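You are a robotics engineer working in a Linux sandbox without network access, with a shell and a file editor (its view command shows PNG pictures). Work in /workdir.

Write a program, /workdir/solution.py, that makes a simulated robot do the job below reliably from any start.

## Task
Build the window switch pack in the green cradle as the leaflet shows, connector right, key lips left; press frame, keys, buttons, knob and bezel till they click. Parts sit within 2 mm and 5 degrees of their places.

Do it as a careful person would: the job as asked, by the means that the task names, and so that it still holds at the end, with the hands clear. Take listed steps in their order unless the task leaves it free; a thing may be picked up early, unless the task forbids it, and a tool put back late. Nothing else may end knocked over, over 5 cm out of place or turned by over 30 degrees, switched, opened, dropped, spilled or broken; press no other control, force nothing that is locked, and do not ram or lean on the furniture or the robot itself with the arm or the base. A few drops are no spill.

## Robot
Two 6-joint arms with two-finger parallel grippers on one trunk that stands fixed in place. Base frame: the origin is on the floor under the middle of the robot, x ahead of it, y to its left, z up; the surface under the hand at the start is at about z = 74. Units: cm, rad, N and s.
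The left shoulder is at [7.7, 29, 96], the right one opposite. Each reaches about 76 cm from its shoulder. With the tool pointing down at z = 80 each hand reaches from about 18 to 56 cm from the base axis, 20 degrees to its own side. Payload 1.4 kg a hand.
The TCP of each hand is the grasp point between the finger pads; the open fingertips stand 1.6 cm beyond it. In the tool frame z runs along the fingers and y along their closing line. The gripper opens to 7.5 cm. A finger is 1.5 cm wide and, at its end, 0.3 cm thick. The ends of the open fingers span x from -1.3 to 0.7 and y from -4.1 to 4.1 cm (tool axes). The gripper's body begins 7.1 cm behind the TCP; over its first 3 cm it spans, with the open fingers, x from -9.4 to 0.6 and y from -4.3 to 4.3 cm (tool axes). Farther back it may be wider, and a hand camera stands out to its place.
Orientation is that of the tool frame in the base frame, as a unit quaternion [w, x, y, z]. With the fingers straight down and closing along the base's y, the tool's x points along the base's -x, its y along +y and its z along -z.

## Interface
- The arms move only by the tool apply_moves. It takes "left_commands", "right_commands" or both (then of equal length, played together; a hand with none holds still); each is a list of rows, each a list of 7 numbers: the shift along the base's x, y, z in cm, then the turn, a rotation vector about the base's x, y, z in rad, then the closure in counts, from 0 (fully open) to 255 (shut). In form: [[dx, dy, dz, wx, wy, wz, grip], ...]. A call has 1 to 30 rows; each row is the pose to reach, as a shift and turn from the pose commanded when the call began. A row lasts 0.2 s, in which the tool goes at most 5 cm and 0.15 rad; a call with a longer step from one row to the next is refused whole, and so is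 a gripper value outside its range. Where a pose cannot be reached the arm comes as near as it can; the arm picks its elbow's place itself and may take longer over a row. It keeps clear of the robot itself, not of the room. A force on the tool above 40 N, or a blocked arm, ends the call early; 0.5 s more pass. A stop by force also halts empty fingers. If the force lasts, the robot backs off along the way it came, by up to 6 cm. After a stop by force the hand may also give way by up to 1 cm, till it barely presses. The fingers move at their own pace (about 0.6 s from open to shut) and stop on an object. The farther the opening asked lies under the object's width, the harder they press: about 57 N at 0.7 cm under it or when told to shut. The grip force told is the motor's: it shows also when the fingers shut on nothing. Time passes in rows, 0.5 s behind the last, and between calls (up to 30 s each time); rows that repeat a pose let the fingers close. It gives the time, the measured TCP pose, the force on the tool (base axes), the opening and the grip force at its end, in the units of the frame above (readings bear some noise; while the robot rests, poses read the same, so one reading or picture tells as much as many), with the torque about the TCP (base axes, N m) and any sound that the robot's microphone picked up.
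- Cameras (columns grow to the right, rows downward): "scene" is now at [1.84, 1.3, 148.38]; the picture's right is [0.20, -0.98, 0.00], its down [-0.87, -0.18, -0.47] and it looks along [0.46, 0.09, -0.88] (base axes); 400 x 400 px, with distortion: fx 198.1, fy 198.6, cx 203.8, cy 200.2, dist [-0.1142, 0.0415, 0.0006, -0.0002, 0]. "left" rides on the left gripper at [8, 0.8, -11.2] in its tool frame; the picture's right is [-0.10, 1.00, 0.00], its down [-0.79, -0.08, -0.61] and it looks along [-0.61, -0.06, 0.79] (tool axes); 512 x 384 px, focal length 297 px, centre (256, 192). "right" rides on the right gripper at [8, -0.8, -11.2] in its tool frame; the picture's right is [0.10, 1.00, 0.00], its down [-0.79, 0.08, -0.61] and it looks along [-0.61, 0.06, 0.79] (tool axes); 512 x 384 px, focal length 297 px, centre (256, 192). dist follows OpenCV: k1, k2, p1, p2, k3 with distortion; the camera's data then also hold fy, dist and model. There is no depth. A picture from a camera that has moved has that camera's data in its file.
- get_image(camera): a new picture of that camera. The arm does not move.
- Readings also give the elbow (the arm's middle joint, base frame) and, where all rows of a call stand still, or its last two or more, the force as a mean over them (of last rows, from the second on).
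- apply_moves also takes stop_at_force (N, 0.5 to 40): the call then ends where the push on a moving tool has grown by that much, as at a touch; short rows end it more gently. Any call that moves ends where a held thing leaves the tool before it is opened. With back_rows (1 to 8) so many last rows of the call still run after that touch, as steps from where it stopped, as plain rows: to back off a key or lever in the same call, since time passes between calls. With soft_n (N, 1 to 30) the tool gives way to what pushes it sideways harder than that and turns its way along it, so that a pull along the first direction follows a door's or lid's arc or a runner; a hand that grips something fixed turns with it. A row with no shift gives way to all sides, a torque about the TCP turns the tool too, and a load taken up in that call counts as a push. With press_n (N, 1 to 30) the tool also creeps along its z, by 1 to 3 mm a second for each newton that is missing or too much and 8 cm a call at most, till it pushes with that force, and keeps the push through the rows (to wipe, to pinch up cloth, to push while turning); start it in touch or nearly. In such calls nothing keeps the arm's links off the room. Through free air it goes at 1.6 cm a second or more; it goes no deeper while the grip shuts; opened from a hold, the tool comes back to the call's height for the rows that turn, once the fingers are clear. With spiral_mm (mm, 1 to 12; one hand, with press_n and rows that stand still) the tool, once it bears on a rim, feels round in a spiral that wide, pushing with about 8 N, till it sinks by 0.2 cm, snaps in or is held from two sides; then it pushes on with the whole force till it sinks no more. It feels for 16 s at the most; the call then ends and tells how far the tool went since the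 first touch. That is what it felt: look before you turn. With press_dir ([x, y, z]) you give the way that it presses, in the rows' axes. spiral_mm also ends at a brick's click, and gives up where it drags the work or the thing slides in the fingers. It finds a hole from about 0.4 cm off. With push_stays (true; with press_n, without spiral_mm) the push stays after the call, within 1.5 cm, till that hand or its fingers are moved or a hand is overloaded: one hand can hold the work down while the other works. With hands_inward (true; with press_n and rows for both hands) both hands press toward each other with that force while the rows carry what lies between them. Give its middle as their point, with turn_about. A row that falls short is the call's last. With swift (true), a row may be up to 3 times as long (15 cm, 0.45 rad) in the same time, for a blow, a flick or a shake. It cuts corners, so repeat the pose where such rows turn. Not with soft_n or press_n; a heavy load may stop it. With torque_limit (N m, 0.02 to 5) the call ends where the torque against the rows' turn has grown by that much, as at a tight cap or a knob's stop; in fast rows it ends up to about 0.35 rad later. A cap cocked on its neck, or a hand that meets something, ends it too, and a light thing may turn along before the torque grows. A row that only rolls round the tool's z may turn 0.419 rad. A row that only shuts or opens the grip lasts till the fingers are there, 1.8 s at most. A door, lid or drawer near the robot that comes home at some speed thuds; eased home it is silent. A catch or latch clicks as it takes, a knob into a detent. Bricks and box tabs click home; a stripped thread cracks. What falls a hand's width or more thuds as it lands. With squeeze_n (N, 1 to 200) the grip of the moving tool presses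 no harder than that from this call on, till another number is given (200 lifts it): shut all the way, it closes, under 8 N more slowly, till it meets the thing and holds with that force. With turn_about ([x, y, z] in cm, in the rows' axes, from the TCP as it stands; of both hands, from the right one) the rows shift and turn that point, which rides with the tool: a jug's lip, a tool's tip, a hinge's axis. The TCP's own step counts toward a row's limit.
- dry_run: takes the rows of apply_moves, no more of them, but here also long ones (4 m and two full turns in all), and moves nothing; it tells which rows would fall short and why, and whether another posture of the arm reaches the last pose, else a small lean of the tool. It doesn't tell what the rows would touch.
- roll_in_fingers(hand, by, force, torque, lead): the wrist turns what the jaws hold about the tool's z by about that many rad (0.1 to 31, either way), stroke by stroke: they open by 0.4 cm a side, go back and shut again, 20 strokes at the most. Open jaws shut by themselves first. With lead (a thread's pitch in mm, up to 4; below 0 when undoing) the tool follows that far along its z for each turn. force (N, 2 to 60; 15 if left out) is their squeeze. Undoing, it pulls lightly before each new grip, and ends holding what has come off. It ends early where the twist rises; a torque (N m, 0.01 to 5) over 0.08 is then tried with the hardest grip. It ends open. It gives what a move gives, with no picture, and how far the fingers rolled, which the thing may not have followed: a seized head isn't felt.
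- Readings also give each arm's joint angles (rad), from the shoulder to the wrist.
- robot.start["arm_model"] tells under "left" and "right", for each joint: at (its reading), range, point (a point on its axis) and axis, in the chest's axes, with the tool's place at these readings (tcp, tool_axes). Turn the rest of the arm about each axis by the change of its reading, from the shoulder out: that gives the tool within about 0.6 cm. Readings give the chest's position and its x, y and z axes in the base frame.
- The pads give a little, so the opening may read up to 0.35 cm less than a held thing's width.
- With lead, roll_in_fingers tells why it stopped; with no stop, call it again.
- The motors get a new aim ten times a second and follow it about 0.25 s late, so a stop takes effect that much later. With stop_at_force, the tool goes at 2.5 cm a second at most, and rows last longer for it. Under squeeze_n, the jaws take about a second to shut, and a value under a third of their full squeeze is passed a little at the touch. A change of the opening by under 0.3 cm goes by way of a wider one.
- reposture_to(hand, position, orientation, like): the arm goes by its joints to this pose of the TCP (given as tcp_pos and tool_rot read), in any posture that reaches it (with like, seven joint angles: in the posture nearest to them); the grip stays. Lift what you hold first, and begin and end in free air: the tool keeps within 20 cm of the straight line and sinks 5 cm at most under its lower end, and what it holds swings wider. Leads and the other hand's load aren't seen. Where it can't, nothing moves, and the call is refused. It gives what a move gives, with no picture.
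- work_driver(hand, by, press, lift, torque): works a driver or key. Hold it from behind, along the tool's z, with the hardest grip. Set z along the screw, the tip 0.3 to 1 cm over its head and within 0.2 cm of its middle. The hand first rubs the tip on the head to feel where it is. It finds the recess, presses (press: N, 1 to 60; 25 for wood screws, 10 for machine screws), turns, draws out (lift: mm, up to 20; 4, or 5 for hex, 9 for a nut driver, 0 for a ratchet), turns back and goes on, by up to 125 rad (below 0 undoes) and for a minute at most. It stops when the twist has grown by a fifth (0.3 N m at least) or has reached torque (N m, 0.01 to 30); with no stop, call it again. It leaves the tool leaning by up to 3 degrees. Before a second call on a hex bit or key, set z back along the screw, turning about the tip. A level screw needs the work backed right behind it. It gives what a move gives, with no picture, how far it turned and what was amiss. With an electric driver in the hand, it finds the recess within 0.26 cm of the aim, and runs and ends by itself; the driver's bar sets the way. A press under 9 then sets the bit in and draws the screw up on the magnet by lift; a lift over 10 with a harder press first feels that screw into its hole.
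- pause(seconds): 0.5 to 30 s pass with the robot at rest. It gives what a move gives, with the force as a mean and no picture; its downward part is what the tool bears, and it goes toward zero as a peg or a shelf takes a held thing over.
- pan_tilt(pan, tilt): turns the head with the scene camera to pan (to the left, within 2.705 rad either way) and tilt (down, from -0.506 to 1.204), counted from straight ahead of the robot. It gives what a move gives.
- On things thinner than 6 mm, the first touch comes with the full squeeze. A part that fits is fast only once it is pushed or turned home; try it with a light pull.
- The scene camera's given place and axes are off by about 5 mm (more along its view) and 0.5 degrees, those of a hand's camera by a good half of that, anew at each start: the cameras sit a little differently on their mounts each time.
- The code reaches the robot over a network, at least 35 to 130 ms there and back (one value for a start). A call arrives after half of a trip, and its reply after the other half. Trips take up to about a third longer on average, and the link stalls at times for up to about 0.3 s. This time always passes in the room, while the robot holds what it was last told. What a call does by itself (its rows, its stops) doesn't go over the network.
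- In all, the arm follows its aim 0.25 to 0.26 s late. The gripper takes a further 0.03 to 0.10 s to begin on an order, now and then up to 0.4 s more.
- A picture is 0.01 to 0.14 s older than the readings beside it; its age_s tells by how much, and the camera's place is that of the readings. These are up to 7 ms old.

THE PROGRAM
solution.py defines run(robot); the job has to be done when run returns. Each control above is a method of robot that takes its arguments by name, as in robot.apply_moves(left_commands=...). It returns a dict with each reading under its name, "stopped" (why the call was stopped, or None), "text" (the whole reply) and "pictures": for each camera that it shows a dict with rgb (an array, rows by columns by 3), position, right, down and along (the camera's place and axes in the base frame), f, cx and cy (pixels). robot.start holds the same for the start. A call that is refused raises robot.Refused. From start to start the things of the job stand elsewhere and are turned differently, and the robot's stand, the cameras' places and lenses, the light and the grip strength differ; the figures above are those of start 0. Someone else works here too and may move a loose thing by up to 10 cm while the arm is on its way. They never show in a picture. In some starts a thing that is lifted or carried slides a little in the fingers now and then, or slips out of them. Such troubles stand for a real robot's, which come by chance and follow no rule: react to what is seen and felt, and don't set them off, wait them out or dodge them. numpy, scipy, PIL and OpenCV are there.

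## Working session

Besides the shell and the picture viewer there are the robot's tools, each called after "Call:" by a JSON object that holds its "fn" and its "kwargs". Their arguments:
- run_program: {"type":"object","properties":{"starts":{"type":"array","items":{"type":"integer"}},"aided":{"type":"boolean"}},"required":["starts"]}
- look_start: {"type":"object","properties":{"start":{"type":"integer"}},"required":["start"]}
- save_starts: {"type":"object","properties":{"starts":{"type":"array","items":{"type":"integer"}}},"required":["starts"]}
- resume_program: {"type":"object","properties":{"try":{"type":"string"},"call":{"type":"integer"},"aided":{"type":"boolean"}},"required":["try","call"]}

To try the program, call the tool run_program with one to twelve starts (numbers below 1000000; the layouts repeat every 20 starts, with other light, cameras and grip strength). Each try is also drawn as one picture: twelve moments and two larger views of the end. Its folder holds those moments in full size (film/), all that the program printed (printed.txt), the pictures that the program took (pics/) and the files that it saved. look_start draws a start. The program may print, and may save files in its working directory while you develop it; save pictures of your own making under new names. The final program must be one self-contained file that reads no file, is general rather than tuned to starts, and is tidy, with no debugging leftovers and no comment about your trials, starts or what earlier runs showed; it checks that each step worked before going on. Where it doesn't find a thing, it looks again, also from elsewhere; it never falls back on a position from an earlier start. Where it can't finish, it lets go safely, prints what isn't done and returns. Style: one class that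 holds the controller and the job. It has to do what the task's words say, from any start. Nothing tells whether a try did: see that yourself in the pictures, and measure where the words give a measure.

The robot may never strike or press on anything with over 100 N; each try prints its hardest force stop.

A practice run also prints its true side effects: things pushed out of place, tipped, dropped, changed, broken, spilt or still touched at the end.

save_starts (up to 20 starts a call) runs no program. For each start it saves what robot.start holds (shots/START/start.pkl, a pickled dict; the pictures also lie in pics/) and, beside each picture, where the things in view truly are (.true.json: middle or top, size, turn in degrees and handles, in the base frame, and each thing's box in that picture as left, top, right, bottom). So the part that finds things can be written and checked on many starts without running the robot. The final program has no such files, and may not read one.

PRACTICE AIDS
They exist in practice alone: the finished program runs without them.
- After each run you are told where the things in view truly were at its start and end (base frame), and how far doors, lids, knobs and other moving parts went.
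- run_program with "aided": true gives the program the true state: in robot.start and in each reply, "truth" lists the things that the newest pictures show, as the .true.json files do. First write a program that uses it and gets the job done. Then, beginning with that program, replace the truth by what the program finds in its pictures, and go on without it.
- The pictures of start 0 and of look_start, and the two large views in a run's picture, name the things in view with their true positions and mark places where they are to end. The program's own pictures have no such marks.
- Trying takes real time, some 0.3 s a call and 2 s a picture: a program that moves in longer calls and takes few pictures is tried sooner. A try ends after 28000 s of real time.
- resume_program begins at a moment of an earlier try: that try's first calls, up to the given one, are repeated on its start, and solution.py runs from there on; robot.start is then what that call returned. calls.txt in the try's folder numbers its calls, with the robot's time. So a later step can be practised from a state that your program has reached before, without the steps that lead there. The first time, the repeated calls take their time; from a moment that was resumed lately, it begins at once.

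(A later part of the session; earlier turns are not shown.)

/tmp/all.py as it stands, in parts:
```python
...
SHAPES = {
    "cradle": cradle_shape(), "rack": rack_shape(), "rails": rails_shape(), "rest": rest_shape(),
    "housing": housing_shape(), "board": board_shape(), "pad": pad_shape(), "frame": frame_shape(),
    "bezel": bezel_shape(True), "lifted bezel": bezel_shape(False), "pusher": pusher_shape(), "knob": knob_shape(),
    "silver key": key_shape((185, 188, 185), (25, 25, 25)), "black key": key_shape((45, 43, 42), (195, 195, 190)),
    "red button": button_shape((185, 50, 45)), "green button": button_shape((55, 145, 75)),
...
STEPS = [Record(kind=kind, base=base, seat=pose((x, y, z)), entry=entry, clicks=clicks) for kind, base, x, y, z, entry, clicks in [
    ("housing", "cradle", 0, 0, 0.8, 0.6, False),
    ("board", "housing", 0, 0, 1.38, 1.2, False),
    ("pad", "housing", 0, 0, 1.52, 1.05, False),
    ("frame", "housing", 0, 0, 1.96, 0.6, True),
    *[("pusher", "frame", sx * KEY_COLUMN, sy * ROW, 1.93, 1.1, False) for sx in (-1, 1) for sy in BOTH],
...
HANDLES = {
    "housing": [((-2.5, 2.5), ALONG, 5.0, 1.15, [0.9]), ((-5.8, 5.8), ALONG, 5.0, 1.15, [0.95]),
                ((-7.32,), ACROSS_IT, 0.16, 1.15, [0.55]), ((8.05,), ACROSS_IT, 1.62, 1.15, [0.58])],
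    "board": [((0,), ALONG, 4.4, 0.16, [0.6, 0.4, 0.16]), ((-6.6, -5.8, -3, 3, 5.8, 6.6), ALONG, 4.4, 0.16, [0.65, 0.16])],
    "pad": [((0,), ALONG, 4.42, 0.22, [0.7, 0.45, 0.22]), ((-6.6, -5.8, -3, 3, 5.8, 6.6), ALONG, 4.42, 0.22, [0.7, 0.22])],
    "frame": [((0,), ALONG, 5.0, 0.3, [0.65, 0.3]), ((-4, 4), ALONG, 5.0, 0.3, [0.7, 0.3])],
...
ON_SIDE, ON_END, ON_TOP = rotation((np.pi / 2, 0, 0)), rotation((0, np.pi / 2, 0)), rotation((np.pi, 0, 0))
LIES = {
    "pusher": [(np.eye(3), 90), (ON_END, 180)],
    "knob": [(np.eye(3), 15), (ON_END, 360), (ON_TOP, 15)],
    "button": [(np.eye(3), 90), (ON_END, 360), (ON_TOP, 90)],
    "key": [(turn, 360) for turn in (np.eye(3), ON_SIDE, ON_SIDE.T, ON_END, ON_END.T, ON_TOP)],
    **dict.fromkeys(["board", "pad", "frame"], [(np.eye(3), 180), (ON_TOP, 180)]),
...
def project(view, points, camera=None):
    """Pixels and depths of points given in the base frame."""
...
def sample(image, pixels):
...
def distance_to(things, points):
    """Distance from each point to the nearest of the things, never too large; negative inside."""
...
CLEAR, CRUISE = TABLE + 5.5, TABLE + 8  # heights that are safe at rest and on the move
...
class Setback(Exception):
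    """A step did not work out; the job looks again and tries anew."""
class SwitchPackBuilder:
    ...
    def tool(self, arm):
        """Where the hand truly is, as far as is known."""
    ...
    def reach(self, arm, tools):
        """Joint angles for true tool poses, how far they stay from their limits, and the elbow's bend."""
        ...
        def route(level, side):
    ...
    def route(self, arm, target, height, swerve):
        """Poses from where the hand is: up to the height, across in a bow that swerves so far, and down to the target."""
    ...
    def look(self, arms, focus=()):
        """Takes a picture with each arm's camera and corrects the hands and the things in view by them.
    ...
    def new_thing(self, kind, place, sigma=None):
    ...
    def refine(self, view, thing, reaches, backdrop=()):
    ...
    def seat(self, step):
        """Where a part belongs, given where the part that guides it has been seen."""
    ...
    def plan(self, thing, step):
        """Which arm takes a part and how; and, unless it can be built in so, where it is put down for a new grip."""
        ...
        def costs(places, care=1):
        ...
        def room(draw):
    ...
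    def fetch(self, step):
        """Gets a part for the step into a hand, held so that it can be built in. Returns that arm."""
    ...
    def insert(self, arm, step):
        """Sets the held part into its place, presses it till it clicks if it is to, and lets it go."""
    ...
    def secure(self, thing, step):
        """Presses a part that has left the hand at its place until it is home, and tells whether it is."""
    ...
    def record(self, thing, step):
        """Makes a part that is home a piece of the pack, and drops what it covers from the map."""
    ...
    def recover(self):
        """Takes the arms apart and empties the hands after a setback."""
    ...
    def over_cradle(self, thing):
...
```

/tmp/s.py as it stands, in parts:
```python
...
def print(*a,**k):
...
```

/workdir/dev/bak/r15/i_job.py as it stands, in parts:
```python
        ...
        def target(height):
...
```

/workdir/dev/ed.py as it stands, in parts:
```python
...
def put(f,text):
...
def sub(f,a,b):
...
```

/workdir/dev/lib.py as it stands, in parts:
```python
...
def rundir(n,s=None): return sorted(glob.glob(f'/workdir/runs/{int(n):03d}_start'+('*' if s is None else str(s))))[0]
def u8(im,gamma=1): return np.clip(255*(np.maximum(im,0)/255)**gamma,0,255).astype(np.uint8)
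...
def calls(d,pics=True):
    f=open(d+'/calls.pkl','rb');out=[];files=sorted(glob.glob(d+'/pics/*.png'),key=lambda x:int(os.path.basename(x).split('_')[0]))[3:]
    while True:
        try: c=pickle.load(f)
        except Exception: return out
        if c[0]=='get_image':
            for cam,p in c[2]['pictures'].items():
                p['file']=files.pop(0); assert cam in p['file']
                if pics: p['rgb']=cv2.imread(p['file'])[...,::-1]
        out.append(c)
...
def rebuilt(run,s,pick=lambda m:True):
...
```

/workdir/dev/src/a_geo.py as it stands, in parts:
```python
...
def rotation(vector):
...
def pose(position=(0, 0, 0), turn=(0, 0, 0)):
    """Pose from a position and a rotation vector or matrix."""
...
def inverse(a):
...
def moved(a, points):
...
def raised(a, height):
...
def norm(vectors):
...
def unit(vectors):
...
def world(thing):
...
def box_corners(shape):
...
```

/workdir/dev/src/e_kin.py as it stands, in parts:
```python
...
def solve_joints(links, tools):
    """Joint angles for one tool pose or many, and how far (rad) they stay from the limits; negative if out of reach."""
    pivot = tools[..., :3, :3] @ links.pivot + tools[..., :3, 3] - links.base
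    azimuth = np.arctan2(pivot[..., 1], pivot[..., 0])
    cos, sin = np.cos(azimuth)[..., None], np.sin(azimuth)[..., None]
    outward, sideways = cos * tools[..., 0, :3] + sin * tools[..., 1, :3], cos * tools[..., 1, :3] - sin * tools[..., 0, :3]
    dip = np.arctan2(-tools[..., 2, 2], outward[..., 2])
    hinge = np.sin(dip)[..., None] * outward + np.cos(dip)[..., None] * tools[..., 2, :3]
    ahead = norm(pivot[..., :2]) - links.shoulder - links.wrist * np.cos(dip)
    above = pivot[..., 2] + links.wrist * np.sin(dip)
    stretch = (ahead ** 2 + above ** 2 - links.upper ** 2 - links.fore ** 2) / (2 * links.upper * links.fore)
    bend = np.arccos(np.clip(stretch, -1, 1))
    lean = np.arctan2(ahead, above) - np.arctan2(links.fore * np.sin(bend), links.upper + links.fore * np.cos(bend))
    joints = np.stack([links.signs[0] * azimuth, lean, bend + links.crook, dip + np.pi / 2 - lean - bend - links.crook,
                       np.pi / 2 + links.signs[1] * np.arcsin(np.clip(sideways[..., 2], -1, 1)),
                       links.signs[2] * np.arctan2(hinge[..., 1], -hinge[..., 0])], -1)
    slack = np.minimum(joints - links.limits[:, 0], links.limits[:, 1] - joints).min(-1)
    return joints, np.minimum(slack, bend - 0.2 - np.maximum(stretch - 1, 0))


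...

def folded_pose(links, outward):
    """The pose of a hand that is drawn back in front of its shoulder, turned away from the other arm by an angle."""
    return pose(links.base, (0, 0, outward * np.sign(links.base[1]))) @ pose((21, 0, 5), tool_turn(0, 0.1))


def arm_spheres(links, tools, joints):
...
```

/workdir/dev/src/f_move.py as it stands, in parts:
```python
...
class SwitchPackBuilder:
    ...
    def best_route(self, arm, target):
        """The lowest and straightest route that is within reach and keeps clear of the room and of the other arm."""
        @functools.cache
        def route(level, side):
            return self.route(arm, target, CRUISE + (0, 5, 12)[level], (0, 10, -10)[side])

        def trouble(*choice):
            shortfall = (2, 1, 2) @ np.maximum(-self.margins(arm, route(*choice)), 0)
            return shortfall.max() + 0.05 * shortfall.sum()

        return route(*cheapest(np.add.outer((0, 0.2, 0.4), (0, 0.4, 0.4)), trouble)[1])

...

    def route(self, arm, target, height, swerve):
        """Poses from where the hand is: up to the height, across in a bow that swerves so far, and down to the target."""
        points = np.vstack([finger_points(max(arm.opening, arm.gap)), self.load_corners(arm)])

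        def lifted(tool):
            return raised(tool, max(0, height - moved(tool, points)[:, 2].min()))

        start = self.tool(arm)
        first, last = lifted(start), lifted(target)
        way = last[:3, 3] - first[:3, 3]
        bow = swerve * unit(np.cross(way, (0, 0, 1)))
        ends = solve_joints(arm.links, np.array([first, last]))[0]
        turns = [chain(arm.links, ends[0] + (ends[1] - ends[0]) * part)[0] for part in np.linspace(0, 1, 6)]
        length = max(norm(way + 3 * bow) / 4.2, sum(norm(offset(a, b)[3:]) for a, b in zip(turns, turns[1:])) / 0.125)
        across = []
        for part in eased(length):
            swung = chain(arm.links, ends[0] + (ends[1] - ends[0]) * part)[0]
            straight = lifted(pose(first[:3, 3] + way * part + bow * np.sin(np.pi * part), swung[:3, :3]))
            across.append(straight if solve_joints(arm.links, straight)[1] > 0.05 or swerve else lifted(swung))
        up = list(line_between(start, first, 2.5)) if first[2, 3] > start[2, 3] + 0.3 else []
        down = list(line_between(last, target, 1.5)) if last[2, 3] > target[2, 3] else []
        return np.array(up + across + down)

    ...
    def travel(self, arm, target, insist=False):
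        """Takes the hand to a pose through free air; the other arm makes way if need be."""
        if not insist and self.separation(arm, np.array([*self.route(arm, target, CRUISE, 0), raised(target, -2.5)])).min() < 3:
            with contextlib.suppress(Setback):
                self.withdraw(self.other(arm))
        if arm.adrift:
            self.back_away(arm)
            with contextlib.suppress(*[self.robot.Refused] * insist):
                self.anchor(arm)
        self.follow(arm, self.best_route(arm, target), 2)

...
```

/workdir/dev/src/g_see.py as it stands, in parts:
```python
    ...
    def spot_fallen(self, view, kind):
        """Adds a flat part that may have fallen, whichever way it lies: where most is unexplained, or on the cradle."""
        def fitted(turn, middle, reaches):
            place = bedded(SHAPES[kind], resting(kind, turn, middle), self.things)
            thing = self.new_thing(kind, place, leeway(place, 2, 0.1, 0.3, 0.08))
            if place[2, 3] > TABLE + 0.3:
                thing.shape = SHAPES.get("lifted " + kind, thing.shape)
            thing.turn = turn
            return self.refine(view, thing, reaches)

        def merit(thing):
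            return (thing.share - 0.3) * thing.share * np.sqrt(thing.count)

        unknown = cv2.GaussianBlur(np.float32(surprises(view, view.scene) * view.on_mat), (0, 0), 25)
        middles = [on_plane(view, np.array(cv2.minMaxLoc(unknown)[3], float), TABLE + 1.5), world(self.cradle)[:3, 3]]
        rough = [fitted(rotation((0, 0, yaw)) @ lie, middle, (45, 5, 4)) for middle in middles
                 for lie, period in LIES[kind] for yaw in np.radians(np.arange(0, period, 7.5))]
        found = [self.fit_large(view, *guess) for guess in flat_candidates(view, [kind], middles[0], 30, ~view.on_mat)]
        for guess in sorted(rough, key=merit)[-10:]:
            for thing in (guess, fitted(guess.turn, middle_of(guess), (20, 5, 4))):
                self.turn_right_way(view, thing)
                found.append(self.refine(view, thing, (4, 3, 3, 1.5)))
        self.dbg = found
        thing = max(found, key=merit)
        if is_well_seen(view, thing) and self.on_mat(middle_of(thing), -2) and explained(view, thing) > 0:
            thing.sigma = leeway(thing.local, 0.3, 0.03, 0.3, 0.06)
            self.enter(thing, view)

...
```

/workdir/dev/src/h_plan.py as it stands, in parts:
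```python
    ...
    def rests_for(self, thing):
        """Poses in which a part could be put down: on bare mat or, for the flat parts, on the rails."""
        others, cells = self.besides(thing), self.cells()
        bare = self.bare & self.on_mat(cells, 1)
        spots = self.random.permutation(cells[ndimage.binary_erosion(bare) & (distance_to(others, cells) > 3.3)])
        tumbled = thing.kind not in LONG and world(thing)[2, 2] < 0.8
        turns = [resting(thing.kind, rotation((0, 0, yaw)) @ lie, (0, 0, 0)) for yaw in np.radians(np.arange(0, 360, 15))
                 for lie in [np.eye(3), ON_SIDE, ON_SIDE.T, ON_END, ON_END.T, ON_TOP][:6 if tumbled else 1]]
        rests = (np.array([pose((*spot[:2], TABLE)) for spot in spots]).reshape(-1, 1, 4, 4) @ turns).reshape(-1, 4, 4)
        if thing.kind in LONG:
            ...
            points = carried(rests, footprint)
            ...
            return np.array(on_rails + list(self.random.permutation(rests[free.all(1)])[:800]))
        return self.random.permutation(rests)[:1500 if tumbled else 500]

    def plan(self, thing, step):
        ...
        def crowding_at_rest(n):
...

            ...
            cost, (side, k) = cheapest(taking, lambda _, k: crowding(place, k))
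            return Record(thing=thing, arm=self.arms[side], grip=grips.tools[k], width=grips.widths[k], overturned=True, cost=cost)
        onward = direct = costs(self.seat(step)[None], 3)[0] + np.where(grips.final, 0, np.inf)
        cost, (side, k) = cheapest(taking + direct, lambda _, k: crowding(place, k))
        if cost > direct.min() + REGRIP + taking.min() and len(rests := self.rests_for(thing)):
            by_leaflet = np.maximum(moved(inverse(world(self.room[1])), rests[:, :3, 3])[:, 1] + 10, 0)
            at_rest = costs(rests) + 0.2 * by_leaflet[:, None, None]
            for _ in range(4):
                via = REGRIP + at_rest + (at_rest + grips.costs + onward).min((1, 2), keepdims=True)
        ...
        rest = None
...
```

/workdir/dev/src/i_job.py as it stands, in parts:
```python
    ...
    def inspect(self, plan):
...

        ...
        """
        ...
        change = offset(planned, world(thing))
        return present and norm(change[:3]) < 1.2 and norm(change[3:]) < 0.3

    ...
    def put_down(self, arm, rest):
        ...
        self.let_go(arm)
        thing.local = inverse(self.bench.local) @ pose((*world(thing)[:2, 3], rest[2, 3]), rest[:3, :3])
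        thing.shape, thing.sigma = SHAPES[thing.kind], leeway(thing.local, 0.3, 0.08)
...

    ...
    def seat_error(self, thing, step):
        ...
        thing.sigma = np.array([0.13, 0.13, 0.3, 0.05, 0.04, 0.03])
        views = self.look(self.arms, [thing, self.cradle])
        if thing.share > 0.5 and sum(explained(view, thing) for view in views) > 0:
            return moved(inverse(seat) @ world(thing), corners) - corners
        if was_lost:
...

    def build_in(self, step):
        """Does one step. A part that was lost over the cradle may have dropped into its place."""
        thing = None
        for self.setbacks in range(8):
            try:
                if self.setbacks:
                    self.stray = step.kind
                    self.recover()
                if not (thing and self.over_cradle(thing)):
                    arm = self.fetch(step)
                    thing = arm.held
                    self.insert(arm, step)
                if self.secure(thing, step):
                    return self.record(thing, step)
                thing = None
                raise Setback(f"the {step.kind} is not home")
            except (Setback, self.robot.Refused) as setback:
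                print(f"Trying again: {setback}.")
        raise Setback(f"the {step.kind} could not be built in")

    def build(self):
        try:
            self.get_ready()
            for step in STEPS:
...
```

```bash
cd /workdir/dev && sed -n '/^TABLE/,/^STEPS/p' src/b_shapes.py | cut -c1-190; grep -n "HAND_SPHERES =" -A4 src/*.py | cut -c1-220
```

```text
TABLE = 74.0
PLATE = 0.75
MAT = (80, 160, 205)
BOTH = (1, -1)
CORNERS = list(itertools.product(BOTH, BOTH))
KEY_COLUMN, BUTTON_COLUMN, ROW = 2.1, 5.8, 1.2
PINS = [(4.2, 1.4), (-4.2, 1.4)]


def cradle_shape():
    def wall(x0, x1, y0, y1, cut_x, cut_y):
        foot = [(x0, y0), (x1, y0), (x1, y1), (x0, y1)]
        top = [(x0 + cut_x, y0 + cut_y), (x1, y0 + cut_y), (x1, y1), (x0 + cut_x, y1)]
        green = (55, 115, 65)
        return [prism(foot, 0, 0.46, green), solid([(*p, 0.46) for p in foot], [(*p, 0.63) for p in top], green)]

    solids = [block(-8.37, 9.19, -4.79, 4.79, -PLATE, 0, (125, 125, 125)),
              block(-3.11, 3.11, -4.57, -3.64, 0, 0.04, (210, 210, 200)), *wall(-7.44, -8.03, -3.14, 3.14, -0.13, 0)]
    for sy in BOTH:
        solids += wall(7.44, 8.03, sy * 1.26, sy * 3.14, 0.13, 0)
    for sx, sy in CORNERS:
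        solids += wall(sx * 4.01, sx * 7.44, sy * 2.55, sy * 3.14, 0, sy * 0.13)
        solids.append(disc(0.4 + sx * 7.8, sy * 4.02, 0.38, 0.05, 0.2, (185, 185, 180)))
    return shape_of(solids)


def rack_shape():
    holes = [slab(0.47, 0.47, 0.85, 0.855, (70, 70, 70), x) for x in (-6, -2, 2, 6)]
    return shape_of([slab(7.63, 1.42, 0, 0.85, (185, 187, 187))] + holes)


def rails_shape():
    rails = [slab(0.4, 6.2, 0.25, 1.24, (185, 187, 187), s * 5.2) for s in BOTH]
    return shape_of([slab(6.21, 6.21, 0, 0.25, (110, 110, 110))] + rails)


def rest_shape():
    rails = [slab(0.5, 2.4, 0.2, 0.98, (185, 187, 187), s * 5.2) for s in BOTH]
    return shape_of([slab(5.7, 2.4, 0, 0.2, (110, 110, 110))] + rails)


def housing_shape():
    grey = (60, 58, 60)
    solids = [slab(7.4, 2.5, 0, 0.55, grey), block(7.4, 8.86, -1.13, 1.13, 0, 0.93, (200, 197, 187))]
    solids += [block(sx * 7.24, sx * 7.4, -2.5, 2.5, 0.55, 1.14, grey) for sx in BOTH]
    solids += [block(sx * 1.52, sx * 7.24, sy * 2.35, sy * 2.5, 0.55, 1.14, grey) for sx, sy in CORNERS]
    return shape_of(solids + [disc(x, y, 0.15, 0.55, 1.8, grey, 6, False) for x, y in PINS])


def board_shape():
    solids = [slab(7.1, 2.2, 0, 0.16, (35, 120, 55))]
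    for x, y in PINS:
        solids += [disc(x, y, 0.39, 0.16, 0.165, (205, 210, 200)), disc(x, y, 0.23, -0.005, 0.17, (30, 30, 30), 8)]
    for (sx, sy), x in itertools.product(CORNERS, (KEY_COLUMN, BUTTON_COLUMN)):
        solids.append(disc(sx * x, sy * ROW, 0.425, 0.16, 0.165, (205, 170, 60)))
    return shape_of(solids)


def pad_shape():
    beige = (215, 207, 187)
    solids = [slab(7.11, 2.21, 0, 0.22, beige)] + [disc(x, y, 0.23, -0.005, 0.225, (40, 40, 40), 8) for x, y in PINS]
    for (sx, sy), x in itertools.product(CORNERS, (KEY_COLUMN, BUTTON_COLUMN)):
        solids.append(disc(sx * x, sy * ROW, 0.435, 0.22, 0.45, beige))
    return shape_of(solids)


def frame_shape():
    white = (225, 222, 210)
    solids = [slab(7.4, 2.51, 0, 0.3, white)] + [disc(x, y, 0.22, -0.005, 0.305, (50, 50, 50), 8) for x, y in PINS]
    for sx, sy in CORNERS:
        post, socket = (sx * BUTTON_COLUMN, sy * ROW), (sx * KEY_COLUMN, sy * ROW)
        solids += [slab(0.55, 0.55, 0.3, 0.7, white, *post), slab(0.31, 0.31, 0.7, 1.3, white, *post),
                   slab(0.85, 0.85, 0.3, 0.62, white, *socket), slab(0.67, 0.67, 0.62, 1.09, white, *socket),
                   slab(0.525, 0.525, 1.09, 1.095, (70, 70, 65), *socket)]
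    return shape_of(solids)


def bezel_shape(on_mat):
    grey = (95, 95, 98)
    solids = [slab(0.61, 2.2, 1.25, 1.49, grey)] + [slab(7.5, 2.66, 0, 0.01, np.multiply(MAT, 0.4), probed=False)] * on_mat
    for s in BOTH:
        solids += [block(s * 3.59, s * 4.98, -2.2, 2.2, 1.25, 1.49, grey),
                   block(s * 6.61, s * 7.79, -2.2, 2.2, 1.25, 1.49, grey),
                   block(-7.79, 7.79, s * 2.2, s * 2.86, 1.25, 1.49, grey),
                   block(-7.79, 7.79, s * 2.66, s * 2.86, 0, 1.25, grey),
                   block(s * 7.5, s * 7.79, -2.66, 2.66, 0, 1.25, grey)]
    solids += [block(sx * 4.98, sx * 6.61, sy * 2.04, sy * 2.2, 1.25, 1.49, grey) for sx, sy in CORNERS]
    return shape_of(solids)


def pusher_shape():
    rings = [[(sx * half, sy * half, z) for sx, sy in ((1, 1), (-1, 1), (-1, -1), (1, -1))]
             for half, z in ((0.29, 0), (0.395, 0.24), (0.395, 1.84), (0.29, 2))]
    return shape_of([solid(a, b, (235, 135, 65)) for a, b in zip(rings, rings[1:])], 0.35)


def key_shape(cap, mark):
    def section(x, low, top):
        return [(x, s * y, z) for s in BOTH for y, z in ((0.925, low), (0.925, top - 0.15), (0.84, top))[::s]]

    sections = [section(-1.38, 1.53, 1.77), section(-0.27, 1.43, 1.76), section(1.04, 1.38, 1.56)]
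    arrow = prism([(-0.74, 0), (-0.24, -0.33), (-0.24, 0.33)], 1.765, 1.78, mark)
    return shape_of([slab(1.1, 0.93, 0, 1.45, (40, 45, 50)), arrow]
                    + [solid(a, b, cap) for a, b in zip(sections, sections[1:])], 0.35)


def button_shape(colour):
    seam = slab(0.695, 0.695, 0.8, 0.86, np.multiply(colour, 0.8), probed=False)
    socket = slab(0.38, 0.38, -0.005, 0, np.multiply(colour, 0.6), probed=False)
    return shape_of([slab(0.69, 0.69, 0, 1.47, colour), seam, socket], 0.35)


def knob_shape():
    black = (35, 42, 48)
    return shape_of([disc(0, 0, 0.735, 0, 1.95, black, 14), disc(0, 0, 0.56, 2.04, 2.06, (165, 165, 165), 12)], 0.35)


def finger_shape(side):
    def ring(up, inner, outer):
        back = -FINGER_HALF - 0.85 * (up - FINGER_SECTIONS[0, 0])
        return [(x, side * y, FINGER_END - up) for x, y in ((FINGER_HALF, inner), (FINGER_HALF, outer), (back, outer), (back, inner))]

    rings = [ring(*section) for section in FINGER_SECTIONS]
    return shape_of([solid(a, b, (60, 62, 62), k < 2) for k, (a, b) in enumerate(zip(rings, rings[1:]))])


FINGER_END, FINGER_HALF = 1.62, 0.65
FINGERTIP = np.array([0, 0, FINGER_END - 0.4])
FINGER_SECTIONS = np.array([(0.22, -0.01, 0.268), (2.85, 0.065, 0.753), (6.68, 0.314, 2.33), (8.92, 0.32, 2.33)])
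FINGERS = [finger_shape(side) for side in BOTH]
FINGER_SKIN = np.array([(x, y, FINGER_END - up) for up in (0, 0.4, 0.8, 1.3, 2, 2.8, 4, 5.5)
                        for x in np.linspace(FINGER_HALF, -FINGER_HALF - 0.8 * up, int(3.6 + min(up, 3) * 1.4))
                        for y in (0, np.interp(up, FINGER_SECTIONS[:, 0], FINGER_SECTIONS[:, 2]))])
FINGER_SPHERES = [(-0.3, 0.6, 0.9), (-1.4, -1.8, 1.8), (-2.6, -4.4, 2.6)]
KNUCKLES = np.array([(x, y * half, z) for x, half, z in ((-9.4, 4.3, -7.1), (9.5, 2, -10)) for y in np.linspace(-1, 1, 5)])
HAND_SPHERES = np.array([(x, y, z, 3.25) for x, z in ((-7.3, -8.3), (-2, -8.65)) for y in (-3.4, 3.4)]
                        + [(-4.4, 0, -13, 4), (-4.4, 0, -17, 4.5), (3.5, 0, -12.5, 1.6), (8.3, 0, -11.6, 1.9)])
PALM = shape_of([block(-9.4, 0.6, -4.3, 4.3, -9.6, -6.2, (60, 62, 62), False),
                 disc(-4.4, 0, 3, -20, -9.6, (60, 62, 62), 8, False)])
SHAPES = {
    "cradle": cradle_shape(), "rack": rack_shape(), "rails": rails_shape(), "rest": rest_shape(),
    "housing": housing_shape(), "board": board_shape(), "pad": pad_shape(), "frame": frame_shape(),
    "bezel": bezel_shape(True), "lifted bezel": bezel_shape(False), "pusher": pusher_shape(), "knob": knob_shape(),
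    "silver key": key_shape((185, 188, 185), (25, 25, 25)), "black key": key_shape((45, 43, 42), (195, 195, 190)),
    "red button": button_shape((185, 50, 45)), "green button": button_shape((55, 145, 75)),
    "blue button": button_shape((55, 85, 175)),
    "stand": shape_of([slab(6.2, 6.2, 0, 0.25, (110, 110, 110), probed=False)]),
    "leaflet": shape_of([block(-22.5, 22.5, 0, 12, -1, 30, (205, 200, 188), False)]),
    "chest": shape_of([block(-12, 16.5, -42, 42, 79, 85.3, (60, 60, 60), False)]),
}

STANDS = ["rack", "rails", "rest"]
LONG = ["housing", "board", "pad", "frame", "bezel"]

# The leaflet's steps: the part, the part that guides it, its place, how far over that place it first meets something,
# and whether it clicks.
STEPS = [Record(kind=kind, base=base, seat=pose((x, y, z)), entry=entry, clicks=clicks) for kind, base, x, y, z, entry, clicks in [
src/b_shapes.py:139:HAND_SPHERES = np.array([(x, y, z, 3.25) for x, z in ((-7.3, -8.3), (-2, -8.65)) for y in (-3.4, 3.4)]
src/b_shapes.py-140-                        + [(-4.4, 0, -13, 4), (-4.4, 0, -17, 4.5), (3.5, 0, -12.5, 1.6), (8.3, 0, -11.6, 1.9)])
src/b_shapes.py-141-PALM = shape_of([block(-9.4, 0.6, -4.3, 4.3, -9.6, -6.2, (60, 62, 62), False),
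src/b_shapes.py-142-                 disc(-4.4, 0, 3, -20, -9.6, (60, 62, 62), 8, False)])
src/b_shapes.py-143-SHAPES = {
```

```bash
cd /workdir/dev && sed -n '/^def resting/,$p' src/d_find.py | cut -c1-200; grep -n "^def " src/a_geo.py src/c_vis.py src/d_find.py | cut -d: -f3- | tr '\n' ';'; cat ed.py fal.py
```

```text
def resting(kind, turn, middle):
    """Pose of a part that is turned so and lies on a surface, with its middle over the given point of it."""
    corners = box_corners(SHAPES[kind]) @ turn.T
    return pose(np.array(middle) - (*corners.mean(0)[:2], corners[:, 2].min()), turn)


def ground(things, points):
    """The height of the things, or of the table, under each of some points."""
    middle = points[:, :2].mean(0)
    view = node(pose((*middle, 900), ON_TOP), focal=900 - TABLE, centre=np.zeros(2))
    return np.maximum(900 - cast(view, things, (points[:, :2] - middle) * (1, -1))[0], TABLE)


def bedded(shape, place, things):
    """The pose in which a level part comes to lie on the things under it: tilted so that its middle is lowest."""
    points = moved(place, np.stack(np.meshgrid(*np.linspace(shape.low, shape.high, 28).T), -1).reshape(-1, 3))
    points = points[points[:, 2] < points[:, 2].min() + 0.003]
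    middle, slopes = points.mean(0), np.array(list(itertools.product(np.linspace(-0.6, 0.6, 31), repeat=2)))
    levels = (ground(things, points) - slopes @ (points - middle)[:, :2].T).max(1)
    best = (levels + 0.2 * norm(slopes)).argmin()
    return pose((*middle[:2], levels[best]), np.arctan((slopes[best, 1], -slopes[best, 0], 0))) @ pose(-middle) @ place


def leeway(local, shift, turn, rise=0.012, lean=0.004):
    """Sigma, in a thing's own axes, for a thing that may shift and turn on the surface that it lies on."""
    upright = np.abs(local[2, :3]) > 0.7
    return np.r_[np.where(upright, rise, shift), np.where(upright, turn, lean)]


def surprises(view, scene):
    """For each pixel, how far (0 to 1) its tone is from what the known things and the mat would show there."""
    rows, columns = view.image.shape[:2]
    pixels = np.stack(np.meshgrid(np.arange(0.5, columns, 2), np.arange(0.5, rows, 2)), -1)
    expected = tones(cast(view, scene, pixels.reshape(-1, 2))[1]).reshape(rows // 2, -1, 7).repeat(2, 0).repeat(2, 1)
    seen = tones(view.soft)
    misses = [((seen - np.roll(expected, shift, (0, 1))) ** 2).sum(2) / 2 for shift in itertools.product((-2, 0, 2), repeat=2)]
    return np.min(misses, 0) * (1 - seen[..., 0]) * view.usable


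def explained(view, thing):
    """How many more pixels have the expected tone with the thing in the scene than without it."""
    others = [other for other in view.scene if other is not thing]
    return (surprises(view, others) - surprises(view, others + [thing])).sum()


def is_well_seen(view, thing):
    """Whether most of a large thing is in the picture, and its fit agrees with it."""
    in_view = sample(view.usable, project(view, moved(world(thing), thing.shape.mids))[0]).mean()
    return thing.share > 0.7 and thing.count > 45 and in_view > 0.6


def colour_patches(view, surprise):
    """Unexplained patches of the picture in the colours of small parts: the kinds each may be, its pixel, its radius."""
    seen, patches = tones(view.soft), []
    kinds_by_tone = [["pusher"], ["red button"], ["green button"], ["blue button"], ["silver key", "black key", "knob"]]
    for kinds, tone in zip(kinds_by_tone, [*cv2.split(seen[..., 1:5]), seen[..., 5] + seen[..., 6]]):
        mask = cv2.morphologyEx((tone * surprise > 0.3).astype(np.uint8), cv2.MORPH_CLOSE, np.ones((3, 3)))
        thickness = cv2.GaussianBlur(cv2.distanceTransform(mask, cv2.DIST_L2, 3), (0, 0), 1)
        for _ in range(40):
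            radius, pixel = cv2.minMaxLoc(thickness)[1::2]
            if radius < 1.6:
                break
            patches.append((kinds, np.array(pixel, float), radius))
            cv2.circle(thickness, pixel, int(1.9 * radius + 2), 0, -1)
    return patches


def colour_fits(view, surprise, things, middle, slack=0):
    """For each of some guesses at one spot: how much more of the picture it explains than the known scene (cm2), the
    share of its pixels that have the right tone, and the level shift, of up to slack mm across the sight, that is best.
    """
    camera = world(view)
    sight = middle - camera[:3, 3]
    right = unit(np.cross(camera[:3, 1], sight))
    lens = node(pose(camera[:3, 3], np.array([right, np.cross(unit(sight), right), unit(sight)]).T),
                focal=10 * norm(sight), centre=np.zeros(2))
    half = int(5 * max(norm(thing.shape.high - thing.shape.low) for thing in things)) + 2
    line = np.arange(-half - slack, half + slack + 1.0)
    grid = np.stack(np.meshgrid(line, line), -1)
    pixels = project(view, camera[:3, 3] + rays(lens, grid))[0]
    seen, usable = tones(sample(view.soft, pixels)), sample(view.usable, pixels)
    casts = [cast(lens, [thing], grid[slack:len(line) - slack, slack:len(line) - slack].reshape(-1, 2)) for thing in things]
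    inside = np.array([owner == 0 for _, _, owner in casts], np.float32).reshape(len(things), 2 * half + 1, -1)
    models = tones(np.array([colour for _, colour, _ in casts])).reshape(*inside.shape, 7)
    results = []
    for gains, model, mask in zip(agreement(seen, usable, 0.8 - 0.6 * sample(surprise, pixels), models, inside), models, inside):
        row, column = np.unravel_index(gains.argmax(), gains.shape)
        window = np.s_[row:row + len(mask), column:column + len(mask)]
        right_tone = np.average(1 - ((seen[window] - model) ** 2).sum(2) / 2, weights=mask * usable[window] + 1e-9)
        way = rays(lens, np.array([column - slack, row - slack], float))
        results.append((gains[row, column] / 100, right_tone, way * sight[2] / way[2] - sight))
    return results


def look_alikes(shape):
    """The turns of a small part about its middle after which it fills nearly the same box, as poses in its frame."""
    turns = [rotation((0, 0, yaw)) @ lie for lie, _ in LIES["key"] for yaw in np.radians(ALL_ROUND)]
    size = shape.high - shape.low
    return [pose(shape.middle, turn) @ pose(-shape.middle) for turn in turns if np.abs(np.abs(turn @ size) - size).max() < 0.15]


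def mark_misfits(view, things):
    """For guesses that fill the same box: how badly the marks on their faces, dark or glinting, agree with the picture."""
    def detail(colours):
        level = np.log(colours.sum(-1) + 30)
        return level - ndimage.gaussian_filter(level, 4, mode="nearest", axes=(-2, -1))

    shape, place, line = things[0].shape, world(things[0]), np.linspace(-0.33, 0.33, 29)
    misfits = np.zeros(len(things))
    for axis, side in itertools.product(range(3), BOTH):
        face = np.roll(np.stack([np.full((29, 29), side / 2), *np.meshgrid(line, line)], -1), axis, -1)
        points = moved(place, shape.middle + face * (shape.high - shape.low))
        pixels, facing = project(view, points)[0], side * place[:3, axis] @ unit(world(view)[:3, 3] - points[14, 14])
        if facing > 0.4 and sample(view.usable, pixels).mean() > 0.9:
            colours = np.array([cast(view, [thing], pixels.reshape(-1, 2))[1].reshape(29, 29, 3) for thing in things])
            seen, expected = detail(sample(view.image, pixels)), detail(ndimage.gaussian_filter(colours, 1.2, axes=(1, 2)))
            variance = np.clip(2.2 * np.median(seen ** 2), 3e-5, 4e-4) + ndimage.gaussian_filter(expected ** 2, 1.2, axes=(1, 2))
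            misfits += facing * (5 * np.log1p((seen - 0.4 * expected) ** 2 / variance / 4) + np.log(variance)).mean((1, 2))
    return misfits
def rotation(vector):;def rotvec(matrix):;def pose(position=(0, 0, 0), turn=(0, 0, 0)):;def inverse(a):;def moved(a, points):;def carried(poses, points):;def offset(a, b):;def raised(a, height):;def heading(a):;def norm(vectors):;def unit(vectors):;def squared_up(matrix):;def node(local, parent=None, shape=None, sigma=None, **more):;def world(thing):;def lineage(thing):;def among(thing, things):;def solid(lower, upper, colour, probed=True):;def prism(outline, z0, z1, colour, probed=True):;def block(x0, x1, y0, y1, z0, z1, colour, probed=True):;def slab(half_x, half_y, z0, z1, colour, x=0.0, y=0.0, probed=True):;def disc(x, y, radius, z0, z1, colour, sides=10, probed=True):;def shape_of(solids, piece=0.45):;def box_corners(shape):;def middle_of(thing):;def project(view, points, camera=None):;def rays(view, pixels):;def on_plane(view, pixels, height):;def sample(image, pixels):;def cast(view, things, pixels):;def probes(view, thing, scene, most=260):;def match(probe, reach):;def slide(probe, reach):;def adjust(measured, free, tolerance):;def fit(pairs, free, scene, reaches=(4, 2, 1.5)):;def mat_coloured(image):;def picture_view(picture, gains=None):;def silhouettes(view, things, grow=0):;def shadowed(view, centres, radii, things=()):;def tones(colours):;def agreement(seen, usable, doubt, models, weights):;def top_view(kind, step):;def flat_candidates(view, kinds, centre, radius, hidden, most=3, step=0.5):;def surroundings(view, bench, hidden):;def resting(kind, turn, middle):;def ground(things, points):;def bedded(shape, place, things):;def leeway(local, shift, turn, rise=0.012, lean=0.004):;def surprises(view, scene):;def explained(view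, thing):;def is_well_seen(view, thing):;def colour_patches(view, surprise):;def colour_fits(view, surprise, things, middle, slack=0):;def look_alikes(shape):;def mark_misfits(view, things):;"tiny source editing helpers: put(file,text) replaces top-level defs / methods by name; sub(file,a,b)"
import re,glob
def path(f): return glob.glob(f'/workdir/dev/src/{f}*.py')[0] if len(f)==1 else f
def span(s,name,ind):
    m=re.search(rf'^{ind}def {name}\(',s,re.M)
    if not m: return None
    e=re.search(rf'\n\n+(?= {{0,{len(ind)}}}\S)',s[m.start():])
    return m.start(),(m.start()+e.start() if e else len(s.rstrip('\n')))
def put(f,text):
    p=path(f);s=open(p).read();text=text.strip('\n');ind=re.match(' *',text).group();last=None
    for d in re.split(rf'\n\n+(?={ind}def )',text):
        name=re.match(r' *def (\w+)',d).group(1);sp=span(s,name,ind);gap='\n\n' if ind else '\n\n\n'
        if sp: s=s[:sp[0]]+d+s[sp[1]:]
        elif last: e=span(s,last,ind)[1]; s=s[:e]+gap+d+s[e:]
        else: s=s.rstrip('\n')+gap+d+'\n'
        last=name
    open(p,'w').write(s)
def drop(f,*names):
    p=path(f);s=open(p).read()
    for n in names:
        a,b=span(s,n,'') or span(s,n,'    '); s=s[:a].rstrip('\n')+s[b:]
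    open(p,'w').write(s)
def sub(f,a,b):
    p=path(f);s=open(p).read();assert s.count(a)==1,(a,s.count(a));open(p,'w').write(s.replace(a,b))
"fal.py RUN START kind calls... : offline spot_fallen"
from lib import *
run,s,kind=sys.argv[1:4];ns=[int(x) for x in sys.argv[4:]]
def desc(t): return f"{t.kind}@{middle_of(t).round(1)}{np.degrees(heading(world(t))):.0f}/{np.degrees(np.arccos(np.clip(t.local[2,2],-1,1))):.0f} s{t.share:.2f}x{t.count:.0f}"
for b,m,V in rebuilt(run,s,lambda m:m['n'] in ns):
    base=list(b.things)
    for v in V:
        b.things=[t for t in base if t.kind!=kind or t.step or (kind not in LONG and t.share>.5)];v.scene=[t for t in v.scene if among(t,b.things) or t.kind in('finger','palm')];b.stray=kind;old=list(b.things);b.dbg=[]
        for t in old: t.share=1
        t0=time.process_time();b.take_stock(v)
        tr=[(x['centre'],x['yaw'],x['tilt']) for x in v.truth or [] if all(w in x['name'] for w in kind.split())]
        print(m['n'],v.name,f'{time.process_time()-t0:.0f}s',[desc(t) for t in b.things if not among(t,old)],tr)
        if os.environ.get('V'):
            for t in sorted(b.dbg,key=lambda t:-(t.share-.3)*t.share*t.count**.5)[:3]: print('     ',desc(t))
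```

```bash
cd /workdir/dev && cat > t.py <<'E'
from ed import *
sub('h','overturned=True, cost=cost)','overturned=True,\n                          rest=None, cost=cost)')
sub('h','''        turns = [resting(thing.kind, rotation((0, 0, yaw)) @ lie, (0, 0, 0)) for yaw in np.radians(np.arange(0, 360, 15))
                 for lie in [np.eye(3), ON_SIDE, ON_SIDE.T, ON_END, ON_END.T, ON_TOP][:6 if tumbled else 1]]
''','''        tilts = [(0.1, 0, 0), (-0.1, 0, 0), (0, 0.1, 0), (0, -0.1, 0)]
        lies = [rotation(tilt) @ lie for lie, _ in LIES["key"] for tilt in tilts] if tumbled else [np.eye(3)]
        turns = [resting(thing.kind, rotation((0, 0, yaw)) @ lie, (0, 0, 0)) for yaw in np.radians(np.arange(0, 360, 15)) for lie in lies]
''')
sub('h','''on bare mat or, for the flat parts, on the rails."""''','''on bare mat or, for the flat parts, on the rails.

        The hand can hardly swing by a right angle, so a part that is to be turned over is let go a little tilted.
        """''')
sub('h','[:1500 if tumbled else 500]','[:2500 if tumbled else 500]')
sub('h','''            by_leaflet = np.maximum(moved(inverse(world(self.room[1])), rests[:, :3, 3])[:, 1] + 10, 0)
            at_rest = costs(rests) + 0.2 * by_leaflet[:, None, None]
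''','''            by_wall = np.maximum(11 - distance_to(self.room[1:], rests[:, :3, 3]), 0)
            at_rest = costs(rests) + 0.2 * by_wall[:, None, None]
''')
put('d','''
def resting(kind, turn, middle):
    """Pose of a part that is turned so and lies on a surface, with its middle over the given point of it."""
    corners = box_corners(SHAPES[kind]) @ turn.T
    return pose(np.array(middle) - (*corners.mean(0)[:2], corners[:, 2].min()), turn)


def settled(kind, place):
    """The pose in which a part that is let go a little tilted comes to lie."""
    corners, axis = moved(place, box_corners(SHAPES[kind])), place[:3, np.abs(place[2, :3]).argmax()]
    turn = rotation(np.cross(axis, (0, 0, np.sign(axis[2])))) @ place[:3, :3]
    return resting(kind, turn, (*corners.mean(0)[:2], corners[:, 2].min()))
''')
sub('i','''pose((*world(thing)[:2, 3], rest[2, 3]), rest[:3, :3])''','''settled(thing.kind, pose((*world(thing)[:2, 3], rest[2, 3]), rest[:3, :3]))''')
sub('i','''        views = self.look(self.arms, [thing, self.cradle])
        if thing.share''','''        views = self.look(self.arms, [thing, self.cradle])
        thing.local = raised(thing.local, max(0, seat[2, 3] - world(thing)[2, 3]))
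        if thing.share''')
sub('e','''    bend = np.arccos(np.clip(stretch, -1, 1))
''','''    needed_bend = np.arccos(np.clip(stretch, -1, 1)) - np.maximum(stretch - 1, 0)
    bend = np.maximum(needed_bend, 0.18)
''')
sub('e','''np.minimum(slack, bend - 0.2 - np.maximum(stretch - 1, 0))''','''np.minimum(slack, needed_bend - 0.2)''')
sub('e','''-1)



def folded_pose''','''-1)


def folded_pose''')
sub('i','''        return present and norm(change[:3]) < 1.2 and norm(change[3:]) < 0.3''','''        return present and norm(change[:3]) < 1.2 and norm(change[3:]) < 0.3 and self.reach(arm, world(thing) @ plan.grip)[1] > 0''')
sub('f','''            return self.route(arm, target, CRUISE + (0, 5, 12)[level], (0, 10, -10)[side])
''','''            aside = 10 * unit(np.cross((target - self.tool(arm))[:3, 3], (0, 0, 1)))
            return self.route(arm, target, CRUISE + (0, 5, 12)[level], (0 * aside, aside, -aside, np.array([0, 8, 0]))[side])
''')
sub('f','(0, 0.4, 0.4))','(0, 0.4, 0.4, 0.4))')
sub('f','''    def route(self, arm, target, height, swerve):
        """Poses from where the hand is: up to the height, across in a bow that swerves so far, and down to the target."""''','''    def route(self, arm, target, height=CRUISE, bow=np.zeros(3)):
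        """Poses from where the hand is: up to the height, across in a bow that swerves so, and down to the target."""''')
sub('f','''        bow = swerve * unit(np.cross(way, (0, 0, 1)))
''','')
sub('f','''norm(way + 3 * bow) / 4.2''','''norm([way + 3 * bow, way - 3 * bow]).max() / 4.2''')
sub('f',' or swerve else',' or bow.any() else')
sub('f','self.route(arm, target, CRUISE, 0)','self.route(arm, target)')
sub('g','''        thing = max(found, key=merit)
        if is_well_seen''','''        best = max(found, key=merit)
        flipped = world(best) @ pose((0, 0, HANDLES[kind][0][3]), (0, np.pi, 0))
        twin = self.refine(view, self.new_thing(kind, flipped, best.sigma), (3, 1.5))
        thing = max(best, twin, key=lambda thing: (thing.share - 0.35) * thing.count)
        if is_well_seen''')
put('i','''
    def build_in(self, step):
        """Does one step. A part that was lost over the cradle may have dropped into its place."""
        thing = None
        for self.setbacks in range(8):
            try:
                if self.setbacks:
                    self.stray = step.kind
                    self.recover()
                if thing and self.over_cradle(thing) and self.secure(thing, step):
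                    return self.record(thing, step)
                thing = None
                arm = self.fetch(step)
                thing = arm.held
                self.insert(arm, step)
                if self.secure(thing, step):
                    return self.record(thing, step)
                thing = None
                raise Setback(f"the {step.kind} is not home")
            except (Setback, self.robot.Refused) as setback:
                print(f"Trying again: {setback}.")
        raise Setback(f"the {step.kind} could not be built in")
''')
E
python3 t.py; grep -n "def norm" -A3 src/a_geo.py; cat > t2.py <<'E'
from lib import *
for s,n0,kind in ((5,180,'knob'),(5,330,'red button'),(1,300,'blue button'),(4,500,'green button')):
  for b,m,V in rebuilt(25,s,lambda m:m['n']>=n0 and any(t['kind']==kind and t['pose'][2,2]<.5 and not t['held'] for t in m['things'])):
    for thing in b.things:
        if thing.kind==kind:
            step=next(x for x in STEPS if x.kind==kind);b.base_of=lambda st:b.cradle
            for k in range(5):
                t0=time.time();p=b.plan(thing,step);print(s,m['n'],kind,world(thing)[2,:3],p.arm.name,round(p.cost,2),round(time.time()-t0,1),np.degrees(np.arcsin(-(world(thing)@p.grip)[2,0])).round(),p.rest is not None and (np.degrees(np.arcsin(-(p.rest@p.grip)[2,0])).round(),p.rest[2,:3]))
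                if p.rest is None: break
                thing.local=inverse(b.bench.local)@settled(kind,p.rest)
    break
E
python3 t2.py; V=1 python3 fal.py 25 0 pad 114 & V=1 python3 fal.py 25 6 pad 149; wait
```

```text
67:def norm(vectors):
68-    return np.linalg.norm(vectors, axis=-1)
69-
70-
5 180 knob [-1.  0.  0.] right 3.51 2.4 50.0 (np.float64(-34.0), array([-0.1,  0. ,  1. ]))
5 180 knob [-0.  0.  1.] right 0.56 0.0 20.0 False
114 left 7s ['rails@[32.6 19.6 74.6]134/0 s1.00x219', 'pad@[48.2 14.9 75.7]10/10 s0.98x205'] [([48.2, 15.6, 75.5], 10.0, 10)]
      pad@[48.2 14.9 75.5]-170/170 s0.98x113
      pad@[48.2 14.9 75.5]-170/170 s0.98x113
      pad@[48.2 14.9 75.5]-170/170 s0.98x113
149 left 8s [] [([51.1, 10.0, 76.6], -107.0, 21)]
      pad@[61.7 27.6 74.8]135/178 s0.64x109
      pad@[51.9 10.  75.2]-107/18 s0.57x206
      pad@[62.3 27.1 74.8]136/175 s0.61x124
```

```bash
cd /workdir/dev && python3 lg.py 25 6 120 175 230 | cut -c1-260 | tail -25; python3 show.py 25 6 149:xx
```

```text
view [2 5.] left
look#149 l[.1 -.1 -.2 .2 -0 -0 ] cra.41 hou.36 boa.58
fallen pad@[4.5 2.1 2.6]119/160 s.96x131
+ new pad@[4.5 2.1 2.6]119/160 s.96x131
Traceback (most recent call last):
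File "solution.py", line 2485, in run
do(st,[(str(R.choice(modes)),W()) for _ in range(1+(st.kind=='housing'))] if st.kind=='housing' or R.random()<.6 else [],len(b.built)<LONG.index(st.kind) or st.kind=='bezel')
~~^^^^^^^^^^^^^^^^^^^^^^^^^^^^^^^^^^^^^^^^^^^^^^^^^^^^^^^^^^^^^^^^^^^^^^^^^^^^^^^^^^^^^^^^^^^^^^^^^^^^^^^^^^^^^^^^^^^^^^^^^^^^^^^^^^^^^^^^^^^^^^^^^^^^^^^^^^^^^^^^^^^^^^^^^^^^
File "solution.py", line 2478, in do
try: b.build_in(step)
~~~~~~~~~~^^^^^^
File "solution.py", line 2421, in build_in
def build_in(s,step): L('=====',step.kind,s.robot.n,s.robot.t);s.step=step;return super().build_in(step)
~~~~~~~~~~~~~~~~^^^^^^
File "solution.py", line 2343, in build_in
arm = self.fetch(step)
File "solution.py", line 2129, in fetch
plan = min((self.plan(thing, step) for thing in candidates()), key=lambda plan: plan.cost)
File "solution.py", line 2129, in <genexpr>
plan = min((self.plan(thing, step) for thing in candidates()), key=lambda plan: plan.cost)
~~~~~~~~~^^^^^^^^^^^^^
File "solution.py", line 2402, in plan
p=super().plan(t,st); L('plan',desc(t),p and (p.arm.name,round(-np.degrees(np.arcsin((world(t)@p.grip)[2,0]))),round(float(p.cost),1),p.rest is not None)); return p
^^^^^^
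AttributeError: 'types.SimpleNamespace' object has no attribute 'rest'
```

View /tmp/m.png

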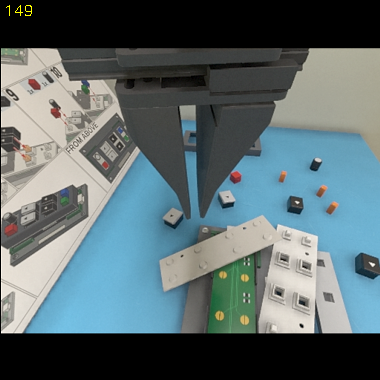

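```bash
cd /workdir/dev && for a in "1 270 300" "3 280 350" "4 605 640"; do python3 lg.py 25 $a 200 | grep -E "INJECT|look#" | cut -c1-150 | awk '{printf "%s ", ($1=="INJECT")? $0 : $1}'; echo; done
```

```text
look#278 look#282 look#284 look#286 look#289 look#294 look#297 
look#289 look#293 look#295 look#301 look#304 look#309 look#311 look#318 INJECT 326 silver key any any [(array([15.7, -4.7, .9]), 0), (array([-18.2, 8.4, .8]), 173)] look#329 look#333 look#335 look#339 look#342 look#347 look#350 
look#605 INJECT 613 black key any any [(array([-2.3, -15.2, .9]), 90), (array([28.5, -6.2, .9]), 0)] look#616 look#620 look#622 look#624 look#629 look#633 look#638 
```

```bash
cd /workdir/dev && cat > t2.py <<'E'
from lib import *
ims=[]
for s,kind,ns in ((1,'silver key',(278,282,284,286,289)),(3,'pusher',(289,293,295,301,304)),(3,'silver key',(329,333,335,339,342)),(4,'black key',(616,620,622,624,629))):
    C=calls(rundir(25,s),False)
    g=[c for c in C if c[0]=='get_image' and 'scene' in c[2]['pictures'] and c[2]['n']<ns[0]][-1]
    tr=[x for x in g[2]['truth'] if all(w in x['name'] for w in kind.split())]
    x=max(tr,key=lambda x:x['tilt']+10*x['centre'][2]);print(s,kind,x['centre'],x['tilt'])
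    for b,m,V in rebuilt(25,s,lambda m:m['n'] in ns):
        for v in V:
            px,d=project(v,np.array(x['centre']));ok=0<px[0]<512 and 0<px[1]<288 and d>0
            print('   ',m['n'],v.name,px.round(),round(d),ok and float(sample(v.usable,px[None])[0]))
            if ok:
                im=cv2.getRectSubPix(u8(v.image),(90,90),tuple(px));im=cv2.resize(im,None,fx=2,fy=2,interpolation=cv2.INTER_CUBIC)[::-1,::-1].copy();cv2.putText(im,f"{s}/{m['n']}",(2,12),0,.45,(255,255,0));ims.append(im)
while len(ims)%4: ims.append(0*ims[0])
cv2.imwrite('/tmp/m.png',np.vstack([np.hstack(ims[i:i+4]) for i in range(0,len(ims),4)])[...,::-1])
E
python3 t2.py
```

```text
1 silver key [45.5, -9.5, 77.2] 90Traceback (most recent call last):
  File "/workdir/dev/t2.py", line 11, in <module>
    print('   ',m['n'],v.name,px.round(),round(d),ok and float(sample(v.usable,px[None])[0]))
                                         ~~~~~^^^
TypeError: type numpy.ndarray doesn't define __round__ method
```

View /tmp/m.png

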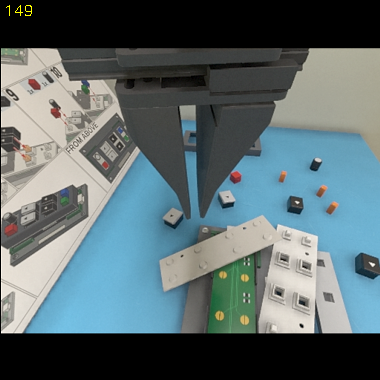

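```bash
cd /workdir/dev && sed -i 's/round(d)/int(d)/' t2.py && python3 t2.py | tr '\n' ';'
```

```text
1 silver key [45.5, -9.5, 77.2] 90;    278 left [-473. -122.] 23 False;    278 right [286.  40.] 18 1.0;    282 right [289. 169.] 29 1.0;    284 right [240.  95.] 28 1.0;    286 right [269. 123.] 14 1.0;    289 right [205. 311.] 30 False;3 pusher [47.1, 12.5, 76.7] 90;    289 left [245.  91.] 20 1.0;    289 right [1009. -128.] 23 False;    293 left [269. 250.] 30 0.0;    295 left [-63330. -14918.] -11 False;    301 left [-66223.  -6029.] -11 False;    304 left [-64654. -10710.] -4 False;3 silver key [40.1, 30.7, 74.8] 173;    329 left [ 542. -926.] 5 False;    329 right [1746. -610.] 14 False;    333 left [310. 179.] 30 1.0;    335 left [ -6605. -45339.] -19 False;    339 left [ -5719. -38090.] -20 False;    342 left [ 9821. -2985.] 0 False;4 black key [41.6, 2.7, 74.9] 90;    616 left [-130.  -56.] 13 False;    616 right [807. -98.] 26 False;    620 left [-163. -217.] 12 False;    622 left [425.  56.] 24 1.0;    624 right [82002. -5145.] -1 False;    629 right [78629.  2248.] -3 False;
```

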